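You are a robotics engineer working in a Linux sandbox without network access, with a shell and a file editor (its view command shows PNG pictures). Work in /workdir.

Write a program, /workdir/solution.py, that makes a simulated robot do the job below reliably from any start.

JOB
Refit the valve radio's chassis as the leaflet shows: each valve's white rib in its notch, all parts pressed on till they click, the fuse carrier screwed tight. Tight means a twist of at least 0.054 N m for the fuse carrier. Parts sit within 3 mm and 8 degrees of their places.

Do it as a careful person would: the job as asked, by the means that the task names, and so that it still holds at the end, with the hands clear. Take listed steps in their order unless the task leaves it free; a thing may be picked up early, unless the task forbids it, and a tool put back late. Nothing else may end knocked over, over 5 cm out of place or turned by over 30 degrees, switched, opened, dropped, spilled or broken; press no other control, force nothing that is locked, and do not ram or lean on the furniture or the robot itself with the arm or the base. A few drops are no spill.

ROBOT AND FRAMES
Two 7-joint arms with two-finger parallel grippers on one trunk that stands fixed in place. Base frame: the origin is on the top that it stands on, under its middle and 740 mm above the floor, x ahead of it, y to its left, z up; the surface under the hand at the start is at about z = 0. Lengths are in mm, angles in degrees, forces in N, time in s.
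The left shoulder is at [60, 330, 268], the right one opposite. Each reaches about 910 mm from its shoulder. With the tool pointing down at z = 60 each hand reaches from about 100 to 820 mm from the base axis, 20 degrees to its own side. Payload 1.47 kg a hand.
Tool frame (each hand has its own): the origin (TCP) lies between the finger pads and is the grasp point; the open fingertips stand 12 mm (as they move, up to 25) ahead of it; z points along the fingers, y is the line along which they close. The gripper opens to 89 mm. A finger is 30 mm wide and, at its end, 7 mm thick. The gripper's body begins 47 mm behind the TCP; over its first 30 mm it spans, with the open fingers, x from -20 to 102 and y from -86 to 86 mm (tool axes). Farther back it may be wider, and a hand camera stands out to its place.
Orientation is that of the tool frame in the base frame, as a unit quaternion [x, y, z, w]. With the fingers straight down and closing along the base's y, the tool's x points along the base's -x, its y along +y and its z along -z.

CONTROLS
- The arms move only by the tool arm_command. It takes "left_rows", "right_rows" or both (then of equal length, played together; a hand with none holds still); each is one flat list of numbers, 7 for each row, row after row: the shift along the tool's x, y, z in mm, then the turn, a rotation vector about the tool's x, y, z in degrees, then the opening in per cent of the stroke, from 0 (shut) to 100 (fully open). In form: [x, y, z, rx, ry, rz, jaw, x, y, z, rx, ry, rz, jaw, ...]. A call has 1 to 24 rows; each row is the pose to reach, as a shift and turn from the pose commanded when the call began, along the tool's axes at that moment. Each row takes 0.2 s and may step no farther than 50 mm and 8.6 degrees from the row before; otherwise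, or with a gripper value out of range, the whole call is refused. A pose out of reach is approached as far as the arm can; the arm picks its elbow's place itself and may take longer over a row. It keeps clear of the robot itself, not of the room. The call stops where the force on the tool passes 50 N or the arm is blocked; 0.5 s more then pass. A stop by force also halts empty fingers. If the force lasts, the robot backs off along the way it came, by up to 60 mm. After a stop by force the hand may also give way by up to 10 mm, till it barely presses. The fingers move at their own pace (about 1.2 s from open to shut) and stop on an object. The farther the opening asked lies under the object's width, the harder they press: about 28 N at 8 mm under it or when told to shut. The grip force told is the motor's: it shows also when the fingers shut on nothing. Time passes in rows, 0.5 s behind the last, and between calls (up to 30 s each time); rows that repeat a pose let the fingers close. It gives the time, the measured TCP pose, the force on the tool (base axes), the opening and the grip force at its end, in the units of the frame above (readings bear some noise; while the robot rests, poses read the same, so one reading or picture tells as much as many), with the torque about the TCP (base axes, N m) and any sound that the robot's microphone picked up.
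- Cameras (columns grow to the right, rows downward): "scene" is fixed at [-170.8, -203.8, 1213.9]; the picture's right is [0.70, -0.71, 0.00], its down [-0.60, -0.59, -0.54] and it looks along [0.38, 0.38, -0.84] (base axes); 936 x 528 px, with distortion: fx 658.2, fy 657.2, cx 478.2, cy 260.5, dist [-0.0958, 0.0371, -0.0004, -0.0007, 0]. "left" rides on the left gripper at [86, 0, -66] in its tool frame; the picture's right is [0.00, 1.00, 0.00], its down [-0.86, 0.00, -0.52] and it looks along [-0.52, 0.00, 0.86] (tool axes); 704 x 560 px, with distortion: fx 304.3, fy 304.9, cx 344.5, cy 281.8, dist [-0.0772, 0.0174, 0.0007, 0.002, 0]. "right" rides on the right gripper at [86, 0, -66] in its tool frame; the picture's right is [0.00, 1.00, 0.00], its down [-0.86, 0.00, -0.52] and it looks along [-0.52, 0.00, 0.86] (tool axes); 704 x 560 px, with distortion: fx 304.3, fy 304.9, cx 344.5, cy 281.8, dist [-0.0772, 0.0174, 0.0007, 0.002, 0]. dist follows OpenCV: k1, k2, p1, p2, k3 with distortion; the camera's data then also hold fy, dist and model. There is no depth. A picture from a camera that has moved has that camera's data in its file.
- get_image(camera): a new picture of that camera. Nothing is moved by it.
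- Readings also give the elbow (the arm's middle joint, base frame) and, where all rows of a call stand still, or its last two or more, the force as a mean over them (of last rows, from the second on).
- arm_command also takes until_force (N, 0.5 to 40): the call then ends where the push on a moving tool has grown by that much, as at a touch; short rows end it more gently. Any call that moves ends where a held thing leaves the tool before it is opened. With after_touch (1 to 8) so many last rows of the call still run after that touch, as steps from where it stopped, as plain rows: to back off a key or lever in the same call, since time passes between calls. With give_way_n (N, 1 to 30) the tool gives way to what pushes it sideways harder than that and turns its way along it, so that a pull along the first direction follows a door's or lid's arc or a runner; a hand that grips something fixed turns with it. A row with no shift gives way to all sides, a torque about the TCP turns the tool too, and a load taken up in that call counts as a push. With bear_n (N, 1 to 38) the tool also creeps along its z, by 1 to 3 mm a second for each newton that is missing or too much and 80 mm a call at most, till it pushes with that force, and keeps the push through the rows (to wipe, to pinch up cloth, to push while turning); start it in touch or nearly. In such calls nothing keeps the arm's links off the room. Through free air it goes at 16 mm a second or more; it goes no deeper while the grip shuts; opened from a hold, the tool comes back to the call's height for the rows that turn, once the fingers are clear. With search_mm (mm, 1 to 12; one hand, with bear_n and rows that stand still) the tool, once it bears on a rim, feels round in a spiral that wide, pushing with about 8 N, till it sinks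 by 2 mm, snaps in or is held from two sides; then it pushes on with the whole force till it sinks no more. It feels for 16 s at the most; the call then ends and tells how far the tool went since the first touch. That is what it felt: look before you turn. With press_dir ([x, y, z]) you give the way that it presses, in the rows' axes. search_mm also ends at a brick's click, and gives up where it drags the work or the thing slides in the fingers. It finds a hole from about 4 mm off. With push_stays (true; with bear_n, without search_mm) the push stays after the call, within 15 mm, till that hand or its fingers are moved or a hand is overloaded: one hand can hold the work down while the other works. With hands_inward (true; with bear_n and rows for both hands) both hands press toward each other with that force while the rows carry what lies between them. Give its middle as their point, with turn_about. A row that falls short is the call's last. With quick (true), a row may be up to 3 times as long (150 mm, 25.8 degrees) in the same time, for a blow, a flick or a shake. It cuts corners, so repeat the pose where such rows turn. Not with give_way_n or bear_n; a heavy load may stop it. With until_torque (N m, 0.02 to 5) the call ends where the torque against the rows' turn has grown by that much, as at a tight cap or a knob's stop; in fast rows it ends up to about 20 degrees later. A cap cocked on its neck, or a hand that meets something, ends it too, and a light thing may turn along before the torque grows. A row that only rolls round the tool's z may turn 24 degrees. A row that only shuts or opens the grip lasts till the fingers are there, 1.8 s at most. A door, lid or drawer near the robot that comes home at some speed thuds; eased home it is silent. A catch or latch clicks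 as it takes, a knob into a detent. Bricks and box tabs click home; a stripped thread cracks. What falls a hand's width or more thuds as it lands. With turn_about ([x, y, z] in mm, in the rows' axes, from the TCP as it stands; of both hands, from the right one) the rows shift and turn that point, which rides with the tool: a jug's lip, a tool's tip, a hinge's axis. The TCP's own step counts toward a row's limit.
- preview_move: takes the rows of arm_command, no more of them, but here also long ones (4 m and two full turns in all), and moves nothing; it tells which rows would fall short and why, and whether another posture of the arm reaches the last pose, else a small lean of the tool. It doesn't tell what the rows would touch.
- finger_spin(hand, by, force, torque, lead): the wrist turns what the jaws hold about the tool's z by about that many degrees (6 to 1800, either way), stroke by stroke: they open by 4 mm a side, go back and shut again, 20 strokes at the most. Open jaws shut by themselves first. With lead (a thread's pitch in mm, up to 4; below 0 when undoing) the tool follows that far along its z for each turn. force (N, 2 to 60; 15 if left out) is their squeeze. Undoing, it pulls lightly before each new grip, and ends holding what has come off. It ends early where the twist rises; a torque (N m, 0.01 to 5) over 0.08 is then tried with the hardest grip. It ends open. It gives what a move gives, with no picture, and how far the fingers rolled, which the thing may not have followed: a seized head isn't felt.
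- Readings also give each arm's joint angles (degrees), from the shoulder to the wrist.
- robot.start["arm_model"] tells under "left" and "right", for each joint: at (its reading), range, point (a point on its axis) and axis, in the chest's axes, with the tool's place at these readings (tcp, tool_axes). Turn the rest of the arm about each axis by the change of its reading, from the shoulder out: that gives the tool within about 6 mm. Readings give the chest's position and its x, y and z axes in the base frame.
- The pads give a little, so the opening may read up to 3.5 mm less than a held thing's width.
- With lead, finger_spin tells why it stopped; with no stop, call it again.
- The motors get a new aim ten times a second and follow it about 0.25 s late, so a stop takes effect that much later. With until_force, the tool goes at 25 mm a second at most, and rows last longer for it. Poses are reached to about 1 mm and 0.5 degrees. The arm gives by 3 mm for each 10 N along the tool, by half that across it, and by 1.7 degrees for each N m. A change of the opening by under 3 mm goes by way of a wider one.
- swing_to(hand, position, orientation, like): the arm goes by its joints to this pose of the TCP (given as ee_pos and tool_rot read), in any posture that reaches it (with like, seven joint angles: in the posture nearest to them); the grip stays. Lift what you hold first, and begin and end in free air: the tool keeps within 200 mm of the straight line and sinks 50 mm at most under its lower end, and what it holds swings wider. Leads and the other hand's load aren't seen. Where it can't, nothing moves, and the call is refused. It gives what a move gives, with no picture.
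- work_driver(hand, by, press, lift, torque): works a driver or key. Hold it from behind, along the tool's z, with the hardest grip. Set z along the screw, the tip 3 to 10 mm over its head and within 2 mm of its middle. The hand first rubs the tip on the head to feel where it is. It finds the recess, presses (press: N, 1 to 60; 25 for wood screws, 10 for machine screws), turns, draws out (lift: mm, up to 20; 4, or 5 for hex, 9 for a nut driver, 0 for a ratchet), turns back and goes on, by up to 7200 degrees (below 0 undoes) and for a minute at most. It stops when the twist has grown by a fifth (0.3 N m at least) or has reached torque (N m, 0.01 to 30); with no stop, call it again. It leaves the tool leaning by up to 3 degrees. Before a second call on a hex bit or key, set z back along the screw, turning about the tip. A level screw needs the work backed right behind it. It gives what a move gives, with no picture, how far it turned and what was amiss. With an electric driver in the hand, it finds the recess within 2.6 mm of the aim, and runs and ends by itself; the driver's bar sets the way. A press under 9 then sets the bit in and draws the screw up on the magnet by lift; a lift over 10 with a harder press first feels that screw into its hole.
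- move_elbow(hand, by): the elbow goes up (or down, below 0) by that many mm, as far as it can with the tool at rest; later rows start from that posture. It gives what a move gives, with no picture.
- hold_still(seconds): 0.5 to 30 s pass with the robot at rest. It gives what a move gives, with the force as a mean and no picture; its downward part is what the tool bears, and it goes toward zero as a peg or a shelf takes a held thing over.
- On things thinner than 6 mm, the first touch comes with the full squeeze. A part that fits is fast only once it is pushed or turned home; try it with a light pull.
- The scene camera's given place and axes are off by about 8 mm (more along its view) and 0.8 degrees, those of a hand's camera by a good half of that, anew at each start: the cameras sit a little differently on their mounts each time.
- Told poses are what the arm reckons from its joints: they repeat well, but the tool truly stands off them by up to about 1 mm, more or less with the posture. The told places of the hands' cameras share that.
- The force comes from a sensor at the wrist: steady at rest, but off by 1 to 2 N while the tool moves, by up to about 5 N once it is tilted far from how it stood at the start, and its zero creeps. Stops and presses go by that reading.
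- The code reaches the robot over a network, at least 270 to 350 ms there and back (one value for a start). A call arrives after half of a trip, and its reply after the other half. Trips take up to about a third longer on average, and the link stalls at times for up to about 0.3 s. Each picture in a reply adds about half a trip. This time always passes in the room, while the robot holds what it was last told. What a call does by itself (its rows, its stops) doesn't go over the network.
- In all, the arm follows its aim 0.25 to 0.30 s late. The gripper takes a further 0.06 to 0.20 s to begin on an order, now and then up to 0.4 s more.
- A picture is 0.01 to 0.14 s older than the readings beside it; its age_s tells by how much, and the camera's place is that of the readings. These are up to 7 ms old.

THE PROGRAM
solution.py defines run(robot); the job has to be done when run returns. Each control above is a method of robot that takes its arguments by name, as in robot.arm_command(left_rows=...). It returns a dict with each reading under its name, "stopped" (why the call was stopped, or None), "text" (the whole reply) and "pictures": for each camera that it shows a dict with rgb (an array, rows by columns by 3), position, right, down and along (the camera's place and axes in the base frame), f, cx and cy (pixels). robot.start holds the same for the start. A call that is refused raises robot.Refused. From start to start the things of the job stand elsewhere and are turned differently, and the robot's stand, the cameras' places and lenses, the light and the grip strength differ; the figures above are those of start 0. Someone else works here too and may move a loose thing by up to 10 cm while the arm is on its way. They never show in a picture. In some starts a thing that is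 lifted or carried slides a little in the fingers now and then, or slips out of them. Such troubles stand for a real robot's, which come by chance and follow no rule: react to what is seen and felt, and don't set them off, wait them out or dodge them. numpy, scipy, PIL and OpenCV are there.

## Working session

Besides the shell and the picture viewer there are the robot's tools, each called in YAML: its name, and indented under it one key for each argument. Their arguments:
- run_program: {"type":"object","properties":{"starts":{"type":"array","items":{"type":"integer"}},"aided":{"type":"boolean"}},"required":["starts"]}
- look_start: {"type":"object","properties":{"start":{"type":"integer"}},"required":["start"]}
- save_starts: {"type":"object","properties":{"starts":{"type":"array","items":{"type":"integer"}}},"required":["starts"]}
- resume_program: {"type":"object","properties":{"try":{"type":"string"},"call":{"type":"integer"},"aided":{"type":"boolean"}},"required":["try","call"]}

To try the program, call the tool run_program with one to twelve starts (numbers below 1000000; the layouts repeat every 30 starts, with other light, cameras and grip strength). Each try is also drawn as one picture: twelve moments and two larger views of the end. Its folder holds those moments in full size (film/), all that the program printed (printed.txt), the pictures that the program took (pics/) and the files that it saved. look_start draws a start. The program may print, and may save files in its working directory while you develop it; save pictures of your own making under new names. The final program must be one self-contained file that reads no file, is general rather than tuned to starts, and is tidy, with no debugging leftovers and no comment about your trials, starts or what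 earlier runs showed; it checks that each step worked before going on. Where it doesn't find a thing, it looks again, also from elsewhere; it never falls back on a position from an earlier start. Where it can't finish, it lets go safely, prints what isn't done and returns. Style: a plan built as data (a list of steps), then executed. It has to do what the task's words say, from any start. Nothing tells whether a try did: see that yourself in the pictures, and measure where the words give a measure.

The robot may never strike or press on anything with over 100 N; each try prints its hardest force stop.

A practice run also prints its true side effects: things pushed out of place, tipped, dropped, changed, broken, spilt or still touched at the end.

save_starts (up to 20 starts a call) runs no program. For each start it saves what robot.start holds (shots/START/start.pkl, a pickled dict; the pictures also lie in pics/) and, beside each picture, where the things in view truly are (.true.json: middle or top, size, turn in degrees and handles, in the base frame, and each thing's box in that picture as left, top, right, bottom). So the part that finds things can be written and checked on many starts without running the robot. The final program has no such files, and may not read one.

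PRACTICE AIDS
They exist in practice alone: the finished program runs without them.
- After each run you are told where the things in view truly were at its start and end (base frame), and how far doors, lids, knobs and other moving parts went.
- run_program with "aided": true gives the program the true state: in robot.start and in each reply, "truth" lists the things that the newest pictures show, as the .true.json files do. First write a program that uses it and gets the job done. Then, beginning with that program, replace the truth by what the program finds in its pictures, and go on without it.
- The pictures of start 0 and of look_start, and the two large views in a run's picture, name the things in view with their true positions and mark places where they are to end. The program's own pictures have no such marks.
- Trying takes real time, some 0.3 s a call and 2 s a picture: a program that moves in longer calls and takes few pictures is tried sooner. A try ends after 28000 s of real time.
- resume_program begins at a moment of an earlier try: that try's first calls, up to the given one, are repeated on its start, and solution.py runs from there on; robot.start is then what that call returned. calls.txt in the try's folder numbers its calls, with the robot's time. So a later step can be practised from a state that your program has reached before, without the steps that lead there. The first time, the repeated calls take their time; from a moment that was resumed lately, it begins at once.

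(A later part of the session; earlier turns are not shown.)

```bash
cd /workdir; cat src/a_head.py src/b_arm.py src/c_move.py
```

```text
"""Refit the valve radio's chassis as the leaflet shows.

The job is the list PLAN. The hand cameras find the chassis and the loose parts; each part is then
picked up, brought over its place, pressed home and checked. Lengths are mm, angles degrees.
"""
import base64
import heapq
import itertools
import math
import re
import zlib
from collections import namedtuple
from dataclasses import dataclass, field

import cv2
import numpy as np
from scipy.optimize import least_squares
from scipy.spatial.transform import Rotation

# ---------------------------------------------------------------- geometry

UP = np.array([0.0, 0.0, 1.0])


def turn(axis, degrees):
    """Rotation matrices about a coordinate axis (0, 1 or 2)."""
    angle = np.radians(np.asarray(degrees, float))
    i, j = (axis + 1) % 3, (axis + 2) % 3
    matrix = np.zeros(angle.shape + (3, 3))
    matrix[..., axis, axis] = 1
    matrix[..., i, i] = matrix[..., j, j] = np.cos(angle)
    matrix[..., j, i] = np.sin(angle)
    matrix[..., i, j] = -np.sin(angle)
    return matrix


def spin(vector):
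    """The rotation matrix of a rotation vector in degrees."""
    return cv2.Rodrigues(np.radians(np.asarray(vector, float)))[0]


def spin_of(matrix):
    return Rotation.from_matrix(matrix).as_rotvec(degrees=True)


def length(vector):
    return np.linalg.norm(vector, axis=-1)


def unit(vector):
    return vector / np.maximum(length(vector), 1e-9)[..., None]


def wrap(degrees, period=360):
    return (degrees + period / 2) % period - period / 2


def bearing(vector):
    return np.degrees(np.arctan2(vector[..., 1], vector[..., 0]))


def tool_axes(yaw, pitch):
    """The tool pointing down, its camera toward yaw + 180, leaning about the closing axis."""
    return turn(2, yaw) @ turn(1, pitch + 180)


# ---------------------------------------------------------------- the arms' shape

HANDS = ("left", "right")
OTHER = {"left": "right", "right": "left"}
SHOULDER = {"left": np.array([60.0, 330, 268]), "right": np.array([60.0, -330, 268])}
JOINT_SIGN = {"left": np.array([-1.0, 1, -1, -1, -1, 1, -1]), "right": np.array([1.0, 1, 1, -1, 1, 1, 1])}
JOINT_ZERO = np.array([0, 0, 0, 180.0, 0, 0, 0])
JOINT_LOW = np.array([-175.0, -116, -175, -3, -175, -95, -175])
JOINT_HIGH = np.array([175.0, 118, 175, 181, 175, 178, 175])
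LINKS = (((0, 0, 0), 0), ((0, 0, 0), -90), ((0, -293, 0), 90), ((52.5, 0, 0), 90),
         ((77.5, -342.5, 0), 90), ((0, 0, 0), 90), ((76, 97, 0), -90))
FLANGE = 150.0
FULL_OPENING = 88.8

# Balls that cover the right arm: link, x, y, z in the link's frame, radius.
ARM_BALLS = np.array([
    (0, 0, 0, -240, 52), (0, 0, 0, -195, 48), (0, 0, 0, -150, 48), (0, 0, 0, -105, 48),
    (0, 0, 0, -55, 48), (0, 0, 0, 0, 52), (0, 0, 45, 0, 52), (0, 0, 88, 0, 50),
    (1, 0, -55, 88, 48), (1, 0, -115, 80, 48), (1, 0, -130, 10, 50), (1, 0, -175, 0, 48),
    (2, 0, 0, -65, 48), (2, 15, 0, -20, 48), (2, 52, 0, 0, 50), (2, 52, -50, 0, 50),
    (3, 0, 0, 80, 48), (3, 40, -50, 78, 42), (3, 75, -90, 60, 46), (3, 77, -88, 0, 46),
    (3, 77, -140, 0, 44), (3, 77, -190, 0, 44),
    (4, 0, 25, -110, 34), (4, 0, 60, -60, 32), (4, 0, 55, 0, 42), (4, 0, 0, 0, 44),
    (5, 35, 0, -10, 44), (5, 76, -25, 0, 44), (5, 76, 20, 0, 44), (5, 76, 60, 0, 42)], float)
ARM_LINK = ARM_BALLS[:, 0].astype(int)
# Balls that cover the gripper's body and its camera: x, y, z in the tool frame, radius.
BODY_BALLS = np.array(
    [(x, y, -65, 18) for x in (-4, 16) for y in (-35, -12, 12, 35)]
    + [(0, y, z, 38) for y in (-14, 14) for z in (-100, -140)]
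    + [(-46, y, z, 17) for y in (-9, 9) for z in (-92, -114)]
    + [(x, y, z, 15) for x, z in ((84, -82), (95, -76), (104, -96)) for y in (-10, 10)]
    + [(60, 0, -110, 14)], float)


def fingertip(opening):
    """How far the fingertips stand ahead of the TCP."""
    return -30.0 + math.sqrt(55.0 ** 2 - (opening / 2 - 9) ** 2)


def hand_balls(opening):
    """Balls that cover the whole gripper at this opening."""
    half, tip = opening / 2, fingertip(opening)
    finger = [(x, half + y, tip - z, 3.5) for x in (-11.5, -4, 4, 11.5)
              for y, z in ((3.5, 3.5), (8.5, 12))]
    finger += [(x, half + 8, tip - z, 4) for x in (-11, 11) for z in (23, 34)]
    finger += [(x, half + 9, tip - 46, 8) for x in (-7, 7)]
    finger += [(0, half + 26, tip - 60, 9), (0, 45 + 0.37 * opening, tip - 70 - 0.1 * opening, 9)]
    finger = np.array(finger + [(4, 13 + 0.3 * opening, -48, 11)])
    return np.r_[BODY_BALLS, finger, finger * (1, -1, 1, 1)]


def link_frames(hand, joints):
    """Origins and axes of the seven links and of the tool, for any array of postures."""
    angles = np.asarray(joints, float) * JOINT_SIGN[hand] + JOINT_ZERO
    origin, axes, origins, frames = SHOULDER[hand], np.eye(3), [], []
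    for i, (offset, twist) in enumerate(LINKS):
        origin = origin + axes @ np.array(offset, float)
        axes = axes @ turn(0, twist) @ turn(2, angles[..., i])
        origins.append(np.broadcast_to(origin, angles.shape[:-1] + (3,)))
        frames.append(axes)
    return np.stack(origins + [origin + FLANGE * axes[..., 2]], -2), np.stack(frames + [axes], -3)


def tool_pose(hand, joints):
    origins, frames = link_frames(hand, joints)
    return origins[..., 7, :], frames[..., 7, :, :]


def carry_balls(balls, position, axes):
    """Balls given in a frame, put into the base frame."""
    centres = position[..., None, :] + balls[:, :3] @ np.swapaxes(axes, -1, -2)
    return np.concatenate([centres, np.broadcast_to(balls[:, 3:], centres.shape[:-1] + (1,))], -1)


def arm_balls(hand, joints):
    origins, frames = link_frames(hand, joints)
    offsets = ARM_BALLS[:, 1:4].copy()
    if hand == "left":
        offsets[np.arange(len(offsets)), 1 + ARM_LINK % 2] *= -1
    centres = origins[..., ARM_LINK, :] + (frames[..., ARM_LINK, :, :] @ offsets[..., None])[..., 0]
    return np.concatenate([centres, np.broadcast_to(ARM_BALLS[:, 4:], centres.shape[:-1] + (1,))], -1)


def ball_gap(some, others):
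    """The least distance between two sets of balls."""
    a, b = some[..., :3], others[..., :3]
    squares = (a * a).sum(-1)[..., None] + (b * b).sum(-1)[..., None, :] - 2 * a @ np.swapaxes(b, -1, -2)
    return (np.sqrt(np.maximum(squares, 0)) - some[..., None, 3] - others[..., None, :, 3]).min((-1, -2))


def own_gap(arm, hand):
    """The least distance between the parts of one arm that can meet."""
    return np.min([ball_gap(hand, arm[..., :23, :]), ball_gap(arm[..., 22:, :], arm[..., :14, :]),
                   ball_gap(arm[..., 19:22, :], arm[..., :10, :])], 0)


def postures(hand, position, axes):
    """All postures that reach the given poses, over a grid of last joint angles (NaN: none)."""
    last = np.arange(-171.0, 172, 3)
    position, axes = position[..., None, :], axes[..., None, :, :]
    wrist_axes = axes @ turn(2, -last) @ turn(0, 90)
    reach = position - FLANGE * axes[..., 2] - wrist_axes @ np.array([76.0, 97, 0]) - SHOULDER[hand]
    upper, fore, found = math.hypot(293, 52.5), math.hypot(342.5, 77.5), []
    with np.errstate(invalid="ignore", divide="ignore"):
        bend = np.arccos((length(reach) ** 2 - upper ** 2 - fore ** 2) / (2 * upper * fore))
        q4 = np.degrees(math.atan2(293, 52.5) + math.atan2(342.5, 77.5) - bend)
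        elbow_axes = turn(0, 90) @ turn(2, q4)
        line3 = unit(np.array([52.5, 0, 293]) + elbow_axes @ np.array([77.5, -342.5, 0]))
        cos5 = -(elbow_axes[..., 1] * line3).sum(-1)
        side3 = -elbow_axes[..., 1] - cos5[..., None] * line3
        line = unit(reach)
        cos6 = (wrist_axes[..., 2] * line).sum(-1)
        side6 = unit(wrist_axes[..., 2] - cos6[..., None] * line)
        swivel = (-cos5 / length(side3) * cos6 / np.sqrt(1 - cos6 ** 2))[..., None]
        frame3 = np.stack([line3, unit(side3), np.cross(line3, unit(side3))], -2)
        for branch in (1, -1):
            side = swivel * side6 + branch * np.sqrt(1 - swivel ** 2) * np.cross(line, side6)
            top = np.stack([line, side, np.cross(line, side)], -1) @ frame3
            rest = np.swapaxes(top @ elbow_axes @ turn(0, 90), -1, -2) @ wrist_axes
            q5, q6 = np.arctan2(rest[..., 0, 2], -rest[..., 1, 2]), np.arctan2(rest[..., 2, 0], rest[..., 2, 1])
            for flip in (1, -1):
                angles = (np.arctan2(flip * top[..., 1, 2], flip * top[..., 0, 2]),
                          flip * np.arccos(top[..., 2, 2].clip(-1, 1)),
                          np.arctan2(flip * top[..., 2, 1], -flip * top[..., 2, 0]),
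                          np.radians(q4), q5, q6, np.radians(last) + 0 * q5)
                found.append((np.degrees(np.stack(angles, -1)) - JOINT_ZERO) * JOINT_SIGN[hand])
        found = np.concatenate(found, -2)
        found[~((found > JOINT_LOW + 3) & (found < JOINT_HIGH - 3)).all(-1)] = np.nan
    return found


def glide(hand, joints, shift, steps=4):
    """The postures along a straight move of the tool, by least joint motion (NaN: out of reach)."""
    joints = np.array(joints, float)
    start, axes = tool_pose(hand, joints)
    way = []
    for k in range(1, steps + 1):
        for _ in range(3):
            origins, frames = link_frames(hand, joints)
            hinges = frames[..., :7, :, 2] * JOINT_SIGN[hand][:, None]
            rates = np.concatenate([np.cross(hinges, origins[..., 7:, :] - origins[..., :7, :]), 200 * hinges], -1)
            error = np.concatenate([start + shift * k / steps - origins[..., 7, :],
                                    100 * np.cross(frames[..., 7, :, :], axes, axis=-2).sum(-1)], -1)
            effort = np.linalg.solve(np.swapaxes(rates, -1, -2) @ rates + 20 * np.eye(6), error[..., None])
            joints = joints + np.degrees(rates @ effort)[..., 0].clip(-20, 20)
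        good = (length(error) < 2) & ((joints > JOINT_LOW + 2) & (joints < JOINT_HIGH - 2)).all(-1)
        way.append(np.where(good[..., None], joints, np.nan))
    return np.stack(way, -2)


# ---------------------------------------------------------------- moving clear of the room

class Trouble(Exception):
    """A step did not go as planned."""


class NoWay(Trouble):
    """An arm finds no clear way to a posture."""


Prism = namedtuple("Prism", "x y half_x half_y yaw top rounding bottom lean")


def prism(centre, half, yaw, top, rounding=0.0, bottom=-1000.0, lean=0.0):
    """An obstacle whose footprint is a rectangle widened by a radius; it may lean along its own x."""
    return Prism(centre[0], centre[1], half[0], half[1], yaw, top, rounding, bottom, lean)


def prism_gaps(balls, prisms):
    """The distance of each ball from the nearest of the prisms."""
    x, y, half_x, half_y, yaw, top, rounding, bottom, lean = np.asarray(prisms, np.float32).T
    balls = balls.astype(np.float32)
    cos, sin = np.cos(np.radians(yaw)), np.sin(np.radians(yaw))
    dx, dy, z = balls[..., 0:1] - x, balls[..., 1:2] - y, balls[..., 2:3]
    a, b = (abs(dx * cos + dy * sin - lean * z) - half_x) / np.hypot(1, lean), abs(dy * cos - dx * sin) - half_y
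    side, above = beyond(a, b) - rounding, np.maximum(z - top, bottom - z)
    return beyond(side, above).min(-1) - balls[..., 3]


def beyond(a, b):
    """The distance from a corner, given those from its two faces."""
    return np.sqrt(np.maximum(a, 0) ** 2 + np.maximum(b, 0) ** 2) + np.minimum(np.maximum(a, b), 0)


def tool_gap(balls, prisms):
    """The room that a gripper has to spare among prisms on the table; its body wants more than its fingers."""
    gaps = np.minimum(prism_gaps(balls, prisms), balls[..., 2] - balls[..., 3])
    gaps[..., :len(BODY_BALLS)] -= 4
    return gaps.min(-1)


def posture_cost(joints):
    """How awkward a posture is: twisted, folded over at the wrist or near a joint's end."""
    room = np.minimum(joints - JOINT_LOW, JOINT_HIGH - joints)
    return (0.25 * abs(joints[..., 2]) + 0.25 * abs(joints[..., 4]) + 0.5 * np.maximum(10 - joints[..., 5], 0)
            + np.maximum(15 - room, 0).sum(-1))


def swing_time(start, goal):
    return 1.5 + abs(goal - start).max(-1) / 55


class Arms:
    """Both arms: their last readings, straight moves, and swings that keep clear of the room."""

    def __init__(self, robot):
        self.robot = robot
        self.reply = robot.start
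        self.aim = {hand: self.pose(hand) for hand in HANDS}
        self.jaw = {hand: FULL_OPENING for hand in HANDS}
        self.load = {hand: np.zeros((0, 4)) for hand in HANDS}
        self.sounds = []

    def pose(self, hand):
        return (np.array(self.reply[hand + "_ee_pos"], float),
                Rotation.from_quat(self.reply[hand + "_tool_rot"]).as_matrix())

    def joints(self, hand):
        return np.array(self.reply[hand + "_joint angles"], float)

    def opening(self, hand):
        return self.reply[hand + "_opening"]

    def force(self, hand):
        return np.array(self.reply[hand + "_wrist_force"], float)

    def balls(self, hand, joints=None, laden=True):
        """Balls that cover an arm with its gripper and load, as it stands or in another posture."""
        joints = self.joints(hand) if joints is None else joints
        gripper = np.r_[hand_balls(self.opening(hand)), self.load[hand][:None if laden else 0]]
        return np.concatenate([arm_balls(hand, joints), carry_balls(gripper, *tool_pose(hand, joints))], -2)

    def note(self, reply):
        self.reply = reply
        for line in re.findall(r"heard: (.*)", reply["text"]):
            self.sounds += re.findall(r"\w+", line)
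        return reply["stopped"]

    def move(self, hand, position=None, axes=None, jaw=None, step=45.0, dwell=0, **options):
        """Go straight to a pose; returns why the move was stopped, or None."""
        self.jaw[hand] = self.jaw[hand] if jaw is None else min(max(jaw, 0.0), FULL_OPENING)
        position = self.aim[hand][0] if position is None else np.asarray(position, float)
        axes = self.aim[hand][1] if axes is None else axes
        while True:
            origin, frame = self.aim[hand]
            change = np.r_[(position - origin) @ frame, spin_of(frame.T @ axes)]
            count = max(1, math.ceil(max(length(change[:3]) / step, length(change[3:]) / 8) - 1e-6))
            done = min(count, 24 - dwell)
            rows = [float(value) for k in [*range(1, done + 1)] + [done] * dwell
                    for value in (*(change * k / count), 100 * (self.jaw[hand] / FULL_OPENING))]
            stopped = self.note(self.robot.arm_command(**{hand + "_rows": rows}, **options))
            change *= done / count
            self.aim[hand] = (origin + frame @ change[:3], frame @ spin(change[3:]))
            astray = length(self.pose(hand)[0] - self.aim[hand][0]) > 8
            if stopped or astray or "bear_n" in options:
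                self.aim[hand] = self.pose(hand)
                return stopped or ("fell short" if astray and "bear_n" not in options else None)
            if done == count:
                return None

    @staticmethod
    def gaps(hand, joints, obstacles, gripper, others):
        """Room to spare in these postures: to the obstacles, within the arm, to the other arm."""
        arm, tool = arm_balls(hand, joints), carry_balls(gripper, *tool_pose(hand, joints))
        outer = np.minimum(prism_gaps(arm[..., 6:, :], obstacles).min(-1) - 10, tool_gap(tool, obstacles))
        return np.stack([outer, own_gap(arm, tool), ball_gap(np.concatenate([arm[..., 6:, :], tool], -2), others)], -1)

    @staticmethod
    def waypoints(hand, ends, scatter):
        """The two ends of a swing, and postures that it may go by."""
        shifted = [glide(hand, ends, np.array(shift))[:, -1]
                   for shift in ((0, 0, 90), (0, 0, 200), (-60, -60, 50), (70, 0, 60))]
        nodes = shifted + [ends + (q1, 0, 0, 0, 0, 0, 0) for q1 in (-20, 20)]
        for share, (q2, q4) in itertools.product((0, 0.25, 0.5, 0.75, 1), ((-10, 115), (-25, 125), (5, 100))):
            q1, q7 = ((1 - share, share) @ ends)[[0, 6]]
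            nodes.append([(q1, q2, 0, q4, 0, 180 - q4 - q2, q7)])
        nodes.append(((0.65, 0.35), (0.35, 0.65)) @ shifted[1])
        nodes.append([(*node[:6], q7) for node in shifted[1] for q7 in ends[:, 6]])
        nodes = np.concatenate([ends] + nodes)
        if scatter:
            random = np.random.default_rng(scatter)
            nodes = np.r_[nodes, ends[np.arange(150) % 2] + random.normal(0, scatter, (150, 7))]
        sound = ((nodes > JOINT_LOW + 2) & (nodes < JOINT_HIGH - 2)).all(-1)
        return np.r_[ends, nodes[2:][sound[2:]]]

    def route(self, hand, goal, obstacles, barred=(), scatter=0):
        """Postures to swing through to the goal, or None where there is no clear way."""
        others, gripper = self.balls(OTHER[hand]), np.r_[hand_balls(self.opening(hand)), self.load[hand]]
        nodes = self.waypoints(hand, np.array([self.joints(hand), goal]), scatter)
        wanted = np.array([20.0, 30, 45])
        spare = self.gaps(hand, nodes, obstacles, gripper, others)
        usable = [i for i in range(len(nodes)) if i < 2 or (spare[i] >= wanted).all()]

        def clear(i, j):
            if any(abs(nodes[i] - a).max() < 8 and abs(nodes[j] - b).max() < 8 for a, b in barred):
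                return False
            share = np.linspace(0, 1, 4 + int(abs(nodes[j] - nodes[i]).max() / 4))[:, None]
            way = (1 - share) * nodes[i] + share * nodes[j]
            track = tool_pose(hand, way)[0]
            line = unit(track[-1] - track[0])
            along = ((track - track[0]) @ line).clip(0, length(track[-1] - track[0]))
            if (length(track - track[0] - along[:, None] * line).max() > 175
                    or track[:, 2].min() < min(track[0, 2], track[-1, 2]) - 38):
                return False
            need = np.minimum(wanted, np.minimum(spare[i] - 3 + 60 * share, spare[j] - 3 + 60 * (1 - share)))
            return (self.gaps(hand, way, obstacles, gripper, others) >= need).all()

        queue, reached = [(0.0, 0.0, (0,))], set()
        while queue:
            _, cost, path = heapq.heappop(queue)
            last = path[-1]
            if last in reached or (len(path) > 1 and not clear(path[-2], last)):
                continue
            if last == 1:
                return nodes[list(path[1:])]
            reached.add(last)
            for node in usable:
                if node not in reached:
                    total = cost + swing_time(nodes[last], nodes[node])
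                    rest = 0 if node == 1 else swing_time(nodes[node], goal)
                    heapq.heappush(queue, (total + rest, total, path + (node,)))
        return self.route(hand, goal, obstacles, barred, scatter + 12) if scatter < 24 else None

    def swing(self, hand, goal, obstacles):
        """Bring an arm into a posture by way of free air."""
        barred = []
        for _ in range(6):
            if abs(self.joints(hand) - goal).max() < 0.3:
                return
            way = self.route(hand, goal, obstacles, barred)
            if way is None:
                break
            for joints in way:
                position, axes = tool_pose(hand, joints)
                try:
                    stopped = self.note(self.robot.swing_to(
                        hand=hand, position=position.tolist(), like=joints.tolist(),
                        orientation=Rotation.from_matrix(axes).as_quat().tolist()))
                except self.robot.Refused:
                    barred.append((self.joints(hand), joints))
                    break
                self.aim[hand] = self.pose(hand) if stopped else (position, axes)
                if stopped:
                    raise Trouble(f"the {hand} arm's swing was stopped: {stopped}")
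            else:
                return
        raise NoWay(f"the {hand} arm finds no clear way")

    def settle(self, hand, positions, axes, obstacles, gripper, others, room=22, ranks=(0, 3, 7, 12, 20)):
        """For each pose the handiest clear posture and its cost (infinite: there is none)."""
        found = postures(hand, positions, axes)
        costs = np.nan_to_num(posture_cost(found) + 2 * swing_time(self.joints(hand), found), nan=np.inf)
        order = np.argsort(costs, -1)[:, ranks]
        found, costs = np.take_along_axis(found, order[..., None], 1), np.take_along_axis(costs, order, 1)
        real = np.isfinite(costs)
        if real.any():
            spare = self.gaps(hand, found[real], obstacles, gripper, others)
            costs[real] += np.where((spare >= (room, 30, 45)).all(-1),
                                    np.maximum((22, 60, 80) - spare, 0) @ (1, 0.4, 0.2), np.inf)
        return found[np.arange(len(found)), costs.argmin(-1)], costs.min(-1)
```

```bash
cd /workdir; cat src/d_view.py src/e_room.py src/f_kinds.py
```

```text
# ---------------------------------------------------------------- pictures

class View:
    """One picture with its camera, and the balls that may stand in front of things."""

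    def __init__(self, camera, picture, screens, mount=np.zeros(6)):
        self.camera, self.rgb = camera, picture["rgb"]
        self.size = np.array(self.rgb.shape[1::-1])
        self.focal, self.centre = np.array([picture["f"], picture["fy"]]), np.array([picture["cx"], picture["cy"]])
        self.lens = np.array(picture["dist"], float)
        axes = np.array([picture["right"], picture["down"], picture["along"]], float).T
        self.told = (np.array(picture["position"], float), Rotation.from_matrix(axes).as_matrix())
        self.correct(mount)
        self.smooth = cv2.GaussianBlur(self.rgb, (0, 0), 0.6)
        self.robot_depth = self.cover(screens)

    def correct(self, offset):
        """Shift and turn the camera from its told place, in its own axes."""
        self.position, self.axes = self.told[0] + self.told[1] @ offset[:3], self.told[1] @ spin(offset[3:])

    def project(self, points):
        """Pixels of points; what lies behind or far beside the camera lands outside the picture."""
        local = (points - self.position) @ self.axes
        depth = np.maximum(local[..., 2], np.hypot(local[..., 0], local[..., 1]) / 2.2 + 1e-3)
        x, y = local[..., 0] / depth, local[..., 1] / depth
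        k1, k2, p1, p2 = self.lens[:4]
        r2 = x * x + y * y
        radial = 1 + r2 * (k1 + k2 * r2)
        return self.centre + self.focal * np.stack([x * radial + 2 * p1 * x * y + p2 * (r2 + 2 * x * x),
                                                    y * radial + 2 * p2 * x * y + p1 * (r2 + 2 * y * y)], -1)

    def rays(self, pixels):
        flat = ((np.asarray(pixels, float) - self.centre) / self.focal).reshape(-1, 1, 2)
        flat = cv2.undistortPointsIter(flat, np.eye(3), self.lens, None, None, (cv2.TERM_CRITERIA_COUNT, 20, 0))
        return unit(np.c_[flat[:, 0], np.ones(len(flat))] @ self.axes.T).reshape(np.shape(pixels)[:-1] + (3,))

    def on_level(self, pixels, height):
        """Where the pixels' rays meet a level plane."""
        rays = self.rays(pixels)
        return self.position + rays * ((height - self.position[2]) / np.minimum(rays[..., 2], -0.05))[..., None]

    def outline(self, points):
        return cv2.convexHull(self.project(points).astype(np.float32))[:, 0]

    def cover(self, balls):
        """For each pixel, the distance of the nearest ball that covers it."""
        depth = np.full(self.rgb.shape[:2], 60000, np.uint16)
        offsets = balls[:, :3] - self.position
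        ahead = offsets @ self.axes[:, 2] > np.maximum(0.3 * length(offsets), 0.7 * balls[:, 3])
        for i in sorted(np.flatnonzero(ahead), key=lambda i: -length(offsets[i])):
            sight = unit(offsets[i])
            side = unit(np.cross(sight, self.axes[:, 0] + 0.01))
            rim = balls[i, :3] + circle(1.05 * balls[i, 3] + 3, 0, 12) @ np.array([side, np.cross(sight, side), sight])
            cv2.fillConvexPoly(depth, self.outline(rim).round().astype(np.int32), float(length(offsets[i])))
        return depth

    def sees(self, points, margin=3):
        """Which points lie in the picture with none of the robot before them, and their pixels."""
        pixels = self.project(points)
        inside = ((pixels > margin) & (pixels < self.size - 1 - margin)).all(-1)
        column, row = np.moveaxis(pixels.round().clip(0, self.size - 1).astype(int), -1, 0)
        return inside & (self.robot_depth[row, column] > length(points - self.position)), pixels


def circle(radius, height, count):
    angle = np.linspace(0, 2 * np.pi, count, endpoint=False)
    return np.stack([radius * np.cos(angle), radius * np.sin(angle), np.full(count, float(height))], -1)


def sample(image, pixels):
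    """The image's values at any array of pixels."""
    grid = pixels.astype(np.float32).reshape(-1, pixels.shape[-2] if pixels.ndim > 1 else 1, 2)
    values = cv2.remap(image, grid, None, cv2.INTER_LINEAR, borderMode=cv2.BORDER_REPLICATE)
    return values.reshape(pixels.shape[:-1] + image.shape[2:]).astype(np.float32)


def hidden(eye, points, prisms):
    """Which points some of the prisms hide from an eye."""
    offsets = eye - points
    steps = np.minimum(np.arange(6, 160, 11.0), length(offsets)[..., None] - 1)[..., None]
    way = points[..., None, :] + steps * unit(offsets)[..., None, :]
    return (prism_gaps(np.concatenate([way, 0 * steps], -1), prisms) < -0.5).any(-1)


def level_grid(low, high, step, height):
    """Points of a level plane; rows run along y and columns along x."""
    x, y = np.meshgrid(np.arange(low[0], high[0], step), np.arange(low[1], high[1], step))
    return np.stack([x, y, np.full(x.shape, float(height))], -1)


def tone(rgb):
    return np.log(np.asarray(rgb, np.float32) + 12)


def slopes(function, values):
    """A function's value and its derivatives by each of its arguments."""
    middle = function(values)
    return middle, np.stack([(function(values + 0.01 * step) - middle) / 0.01 for step in np.eye(len(values))], -1)


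# ---------------------------------------------------------------- the chassis

PLATE_HALF, PLATE_TOP, PLATE_GREY, WOOD = (175.0, 107.5), 45.0, (102, 100, 91), (115, 85, 50)
Patch = namedtuple("Patch", "centre half height colour around")
# The painted patches of the chassis: rectangles have two half sizes, discs a radius.
PATCHES = [Patch((0, 0), (174.0, 106.6), 43.4, PLATE_GREY, (78, 62, 44)),
           Patch((69.6, -40), (92.7, 15.2), 48, (170, 150, 100), (50, 40, 30)),
           *(Patch(centre, radius, PLATE_TOP, colour, PLATE_GREY) for centre, radius, colour in (
               ((-135, 75), 22.5, (36, 32, 28)), ((-72, 75), 22.5, (150, 143, 135)),
               ((-135, 12), 23.5, (105, 38, 31)), ((-15, 12), 23.5, (138, 100, 38)), ((105, 12), 23.5, (57, 70, 94)),
               ((-148, -62), 15, (47, 86, 51)), ((-103, -62), 15, (161, 132, 35)), ((-58, -62), 15, (84, 52, 93))))]
TRANSFORMER = ((128, 76), (39, 25))


def patch_edge(patch):
    """Points along a patch's edge, with the outward direction at each."""
    if np.isscalar(patch.half):
        outward = circle(1, 0, int(1.2 * patch.half))
        return (*patch.centre, patch.height) + patch.half * outward, outward
    points, outward = [], []
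    for axis, sign in itertools.product((0, 1), (1, -1)):
        for along in np.linspace(6 - patch.half[1 - axis], patch.half[1 - axis] - 6, int(patch.half[1 - axis] / 5)):
            points.append(np.eye(3)[axis] * sign * patch.half[axis] + np.eye(3)[1 - axis] * along)
            outward.append(np.eye(3)[axis] * sign)
    return (*patch.centre, patch.height) + np.array(points), np.array(outward)


def chassis_picture(yaw, step, reach):
    """The empty chassis on the table as seen from above, and the pixels that count."""
    spots = level_grid((-reach, -reach), (reach + 1, reach + 1), step, 0) @ turn(2, yaw)
    picture = np.tile(tone(WOOD), spots.shape[:2] + (1,))
    for patch in PATCHES + [Patch(*TRANSFORMER, 0, (50, 36, 30), None)]:
        offsets = spots[..., :2] - patch.centre
        picture[length(offsets) < patch.half if np.isscalar(patch.half)
                else (abs(offsets) < patch.half).all(-1)] = tone(patch.colour)
    return picture, (abs(spots[..., :2]) < np.add(PLATE_HALF, 12)).all(-1)


def hues(tones):
    """Colour apart from brightness, and a little of the brightness."""
    return tones @ np.array([[0.7, 0.4, 0.2], [0, -0.8, 0.2], [-0.7, 0.4, 0.2]], np.float32)


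def mosaic(views, grid):
    """The tones of a level grid of points, averaged over the pictures, and where they were seen."""
    total, weights = np.zeros(grid.shape, np.float32), np.zeros(grid.shape[:2], np.float32)
    for view in views:
        (seen, pixels), offsets = view.sees(grid), grid - view.position
        weight = seen * (view.focal[0] * offsets[..., 2] / length(offsets) ** 2) ** 4
        total += weight[..., None] * tone(sample(cv2.GaussianBlur(view.smooth, (0, 0), 1), pixels))
        weights += weight
    return total / np.maximum(weights, 1e-9)[..., None], weights > 0.004


def match_chassis(views):
    """The best match of the chassis in some pictures: score, x, y, yaw."""
    step, reach, best = 6.0, 216, (0.0, 0, 0, 0)
    grid = level_grid((-100, -550), (730, 950), step, PLATE_TOP)
    picture, seen = mosaic(views, grid)
    if seen.sum() < 2000:
        return best
    picture = hues(picture)
    weight = seen.astype(np.float32)
    picture = (picture - picture[seen].mean(0)) * weight[..., None]
    energy = (picture ** 2).sum(-1)

    def correlate(image, kernel):
        return cv2.matchTemplate(image, kernel, cv2.TM_CCORR)

    for yaw in range(0, 360, 5):
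        model, counts = chassis_picture(yaw, step, reach)
        model, counts = hues(model), counts.astype(np.float32)
        model = (model - model[counts > 0].mean(0)) * counts[..., None]
        area = np.maximum(correlate(weight, counts), 1)
        sums = [(correlate(picture[..., c], counts), correlate(weight, model[..., c])) for c in range(3)]
        joint = correlate(picture, model) - sum(a * b for a, b in sums) / area
        spread = correlate(energy, counts) - sum(a * a for a, _ in sums) / area
        score = joint / np.sqrt(np.maximum(spread, 5) * (model ** 2).sum())
        row, column = np.unravel_index(score.argmax(), score.shape)
        best = max(best, (score[row, column], *(grid[row, column, :2] + reach), yaw))
    return best


class Chassis:
    """The chassis' place and the hand cameras' seats on their mounts, refined by every picture of it."""

    MOUNT = np.array([3.3, 3.3, 6.5, 0.35, 0.35, 0.35])
    ARM_ERROR = np.array([0.5, 0.5, 0.4, 0.1, 0.1, 0.1])
    SLOTS = {"left": slice(0, 6), "right": slice(6, 12)}

    def __init__(self):
        self.state = np.zeros(16)
        self.spread = np.diag(np.r_[self.MOUNT, self.MOUNT, np.ones(4)] ** 2)
        edges = [patch_edge(patch) for patch in PATCHES]
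        self.points, self.outward = (np.concatenate(each) for each in zip(*edges))
        self.contrast = np.concatenate([np.tile(np.subtract(patch.around, patch.colour), (len(points), 1))
                                        for patch, (points, _) in zip(PATCHES, edges)])

    def guess(self, x, y, yaw):
        self.state[12:] = x, y, 0, yaw
        self.spread[12:], self.spread[:, 12:] = 0, 0
        self.spread[12:, 12:] = np.diag(np.array([6, 6, 0.3, 2]) ** 2)

    @property
    def yaw(self):
        return self.state[15]

    def place(self, points):
        """Points given in the chassis' frame, in the base frame."""
        return self.state[12:15] + np.asarray(points, float) @ turn(2, self.yaw).T

    def mount(self, camera):
        return self.state[self.SLOTS[camera]] if camera in HANDS else np.zeros(6)

    def fit(self, view, mounted):
        """Refine by the edges in a hand's picture; returns how many edge points were due and how many fit."""
        links = np.zeros((10, 22))
        links[:6, self.SLOTS[view.camera]] = links[:6, 16:] = np.eye(6)
        links[6:, 12:16] = np.eye(4)
        prior = np.r_[self.state, np.zeros(6)]
        spread = np.zeros((22, 22))
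        spread[:16, :16], spread[16:, 16:] = self.spread, np.diag(self.ARM_ERROR ** 2)

        def placed(values, points=self.points):
            view.correct(values[:6])
            return values[6:9] + points @ turn(2, values[9]).T

        state = prior
        doubt = np.sqrt(np.diag(links @ spread @ links.T))
        for window in (12, 9, 6, 4, 3, 2, 2)[0 if doubt.max() > 2.5 else 2:]:
            pixels, rates = slopes(lambda values: view.project(placed(values)), links @ state)
            along, across = (view.project(placed(links @ state, self.points + step)) - pixels
                             for step in (np.cross(UP, self.outward), self.outward))
            normals = unit(along[:, ::-1] * (1, -1))
            normals *= np.sign((normals * across).sum(-1))[:, None]
            points = placed(links @ state)
            due = (view.sees(points, window + 2)[0] & ((normals * across).sum(-1) > 0.3)
                   & ~hidden(view.position, points, mounted))
            if due.sum() < 40:
                view.correct(self.mount(view.camera))
                return int(due.sum()), 0
            shifts, found = edge_shifts(view.smooth, pixels, normals, self.contrast, window)
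            found &= due
            rates, start = np.einsum("ni,nij->nj", normals, rates)[found] @ links, state
            for _ in range(4):
                misses = shifts[found] - rates @ (state - start)
                weights = 1 / (0.4 + window / 10) ** 2 / (1 + (misses / (0.2 * window + 0.1)) ** 2)
                information = np.linalg.inv(spread) + rates.T @ (weights[:, None] * rates)
                state = prior + np.linalg.solve(information, rates.T @ (weights * (shifts[found] + rates @ (start - prior))))
        good = int((abs(misses) < 0.8).sum())
        if good < max(40, 0.45 * due.sum()):
            view.correct(self.mount(view.camera))
            return int(due.sum()), 0
        self.state, self.spread = state[:16], np.linalg.inv(information)[:16, :16]
        view.correct((links @ state)[:6])
        return int(due.sum()), good


def edge_shifts(image, pixels, normals, contrast, window):
    """How far along each normal an edge of the expected colour contrast lies, and whether there is one."""
    steps = np.arange(-window - 0.75, window + 0.8, 0.25)
    profile = sample(image, pixels[:, None] + normals[:, None] * steps[:, None])
    change = profile[:, 6:] - profile[:, :-6]
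    wanted = (change * unit(contrast)[:, None]).sum(-1)
    strength = wanted - 0.7 * np.sqrt(np.maximum((change ** 2).sum(-1) - wanted ** 2, 0))
    peak = strength.argmax(1)
    inner = peak.clip(1, strength.shape[1] - 2)
    before, at, after = (wanted[np.arange(len(peak)), inner + k] for k in (-1, 0, 1))
    fine = (0.5 * (before - after) / np.minimum(before - 2 * at + after, -1e-4)).clip(-2, 2)
    return steps[3:-3][inner] + 0.25 * fine, (peak == inner) & (strength.max(1) > 0.05 * length(contrast))

# ---------------------------------------------------------------- the room

MAST = [prism((0, 0), (0, 0), 0, 62, 50), prism((-19, 0), (91, 30), 0, 106, bottom=84),
        prism((-5, 0), (30, 25), 0, 90), prism((19, 0), (3, 0), 0, 1000, 19, 100, -0.23)]
ARM_FEET = [each for x, y, _ in SHOULDER.values()
            for each in (prism((x, y), (0, 0), 0, 14, 64), prism((x - 70, y), (30, 25), 0, 70))]
LEAFLET_HALF, LEAFLET_RISE = 210.0, np.array([152.0, 0, 267])


def find_leaflet(views, near):
    """Score, middle of the foot and yaw of the leaning leaflet, by its white margin."""
    rise, reach = unit(LEAFLET_RISE), length(LEAFLET_RISE)
    border = [(across, up, 0, sign) for across in np.linspace(-195, 195, 14) for up, sign in ((0, -1), (reach, 1))]
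    border += [(sign * LEAFLET_HALF, up, sign, 0) for up in np.linspace(15, reach - 15, 10) for sign in (-1, 1)]
    border, frame = np.array(border), np.array([(0, 1, 0), rise])
    best = np.array([500.0, near, 0])
    for spans, step, band in (((130, 220, 12), (10, 10, 3), 9), ((12, 12, 3), (3, 3, 1), 4), ((3, 3, 1), (1, 1, 0.5), 3)):
        tries = best + np.array(list(itertools.product(*(np.arange(-a, a + 0.1, b) for a, b in zip(spans, step)))))
        total, count = np.zeros((2, len(tries), len(border)), np.float32)
        for view in views:
            white = cv2.GaussianBlur(tone(view.smooth.min(-1)), (0, 0), band / 5)
            (seen, inner), (also, outer) = (
                view.sees((border[:, :2] + side * border[:, 2:]) @ frame @ turn(2, -tries[:, 2])
                          + (tries * (1, 1, 0))[:, None]) for side in (-band, band))
            seen &= also
            total += seen * (sample(white, inner) - sample(white, outer)).clip(-0.3, 0.5)
            count += seen
        scores = (total / (count + 0.3)).mean(-1)
        best = tries[scores.argmax()]
    return (scores.max(), *best)


def table_edge(views, axis, span, start):
    """How far the wood is seen to reach along x or y from a start, and whether it ends there."""
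    low, high = np.zeros(2), np.zeros(2)
    low[axis], high[axis], (low[1 - axis], high[1 - axis]) = start, start + 700, span
    tones, seen = mosaic(views, level_grid(low, high, 4, 0))
    warmth = np.moveaxis(np.where(seen, tones[..., 0] - tones[..., 2], np.nan), 1 - axis, 0)
    known = np.cumprod(np.isfinite(warmth).sum(1) >= 10).sum()
    if known < 12:
        return start, False
    warmth = np.nanpercentile(warmth[:known], 60, axis=1)
    bare = np.convolve(warmth < np.median(warmth[:10]) - 0.2, np.ones(3), "valid") == 3
    return start + 4.0 * (bare.argmax() if bare.any() else known), bool(bare.any())

# ---------------------------------------------------------------- the parts

@dataclass(frozen=True)
class Kind:
    """A kind of part in its own frame: z up from its foot, x toward its rib or across a flat side."""
    name: str
    profile: tuple          # pairs of height and radius; for a box, of height and half size along x
    floor: float = 0.0      # the fingertips stay above this height
    entry: float = 0.0      # how far above its seat it may first touch
    breadth: float = 0.0    # a box's half size along y
    symmetry: int = 0       # how many turns about z look alike; 0 for a round part

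    @property
    def height(self):
        return self.profile[-1][0]

    @property
    def radius(self):
        return max(radius for _, radius in self.profile)

    def waist(self):
        """Heights, a millimetre apart, at which it is at its widest."""
        heights = np.arange(self.height)
        return heights[np.interp(heights, *zip(*self.profile)) > self.radius - 0.8]

    def rings(self, count=24):
        """Its surface as level rings of points."""
        if not self.breadth:
            return np.array([circle(radius, height, count) for height, radius in self.profile])
        square = circle(1, 0, count)
        square /= abs(square).max(-1, keepdims=True)
        return np.array([square * (radius, self.breadth, 0) + height * UP for height, radius in self.profile])

    def balls(self):
        radius = math.hypot(self.radius, self.breadth)
        count = math.ceil(self.height / radius)
        return np.array([(0, 0, z, 1.1 * radius) for z in (np.arange(count) + 0.5) * self.height / count])


VALVE_BASE = ((0, 12.3), (19.9, 12.3))
SMALL_VALVE = VALVE_BASE + ((20, 13), (26, 14.3), (54, 14.3), (65, 8.5), (68, 3.6), (76, 3.4))
KNOB = Kind("brown knob", ((0, 14), (17.5, 14), (20, 11.5)), 5, 13)
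COILS = [Kind(colour + " coil", ((0, 10.5), (36, 10.5)), 14, 19) for colour in ("purple", "yellow", "green")]
LINK = Kind("white voltage link", ((0, 7), (24, 7)), 11, 9, 12, 2)
FUSE = Kind("fuse carrier", ((0, 4.5), (11.9, 4.5), (12, 9.5), (26.5, 9.5), (28, 8)), 14, 10)
CAPACITOR = Kind("orange capacitor", ((0, 12.3), (56.5, 12.3), (58, 11)), 24, 13)
FILTER = Kind("square filter can", ((0, 15.5), (52, 15.5)), 18, 41, 15.5, 4)
BLUE, GOLD, RED = (Kind(colour + " valve", SMALL_VALVE, 28, 11, 0, 1) for colour in ("blue", "gold", "red"))
SILVER = Kind("silver valve", VALVE_BASE + ((20, 14), (26, 16.5), (74, 16.5), (85, 11), (92, 2)), 36, 11, 0, 1)
BLACK = Kind("black valve", VALVE_BASE + ((20, 13), (57, 20.5), (61, 20.5), (74, 13.6), (86, 13), (93, 8.5), (96, 1)), 46, 11, 0, 1)
CAN = Kind("screening can", ((0, 19.5), (64, 19.5)), 36, 77)
BLOCK = Kind("wooden block", ((0, 22), (12, 22)), breadth=22, symmetry=4)
KINDS = [KNOB, *COILS, LINK, FUSE, CAPACITOR, FILTER, BLUE, GOLD, RED, SILVER, BLACK, CAN, BLOCK]
```

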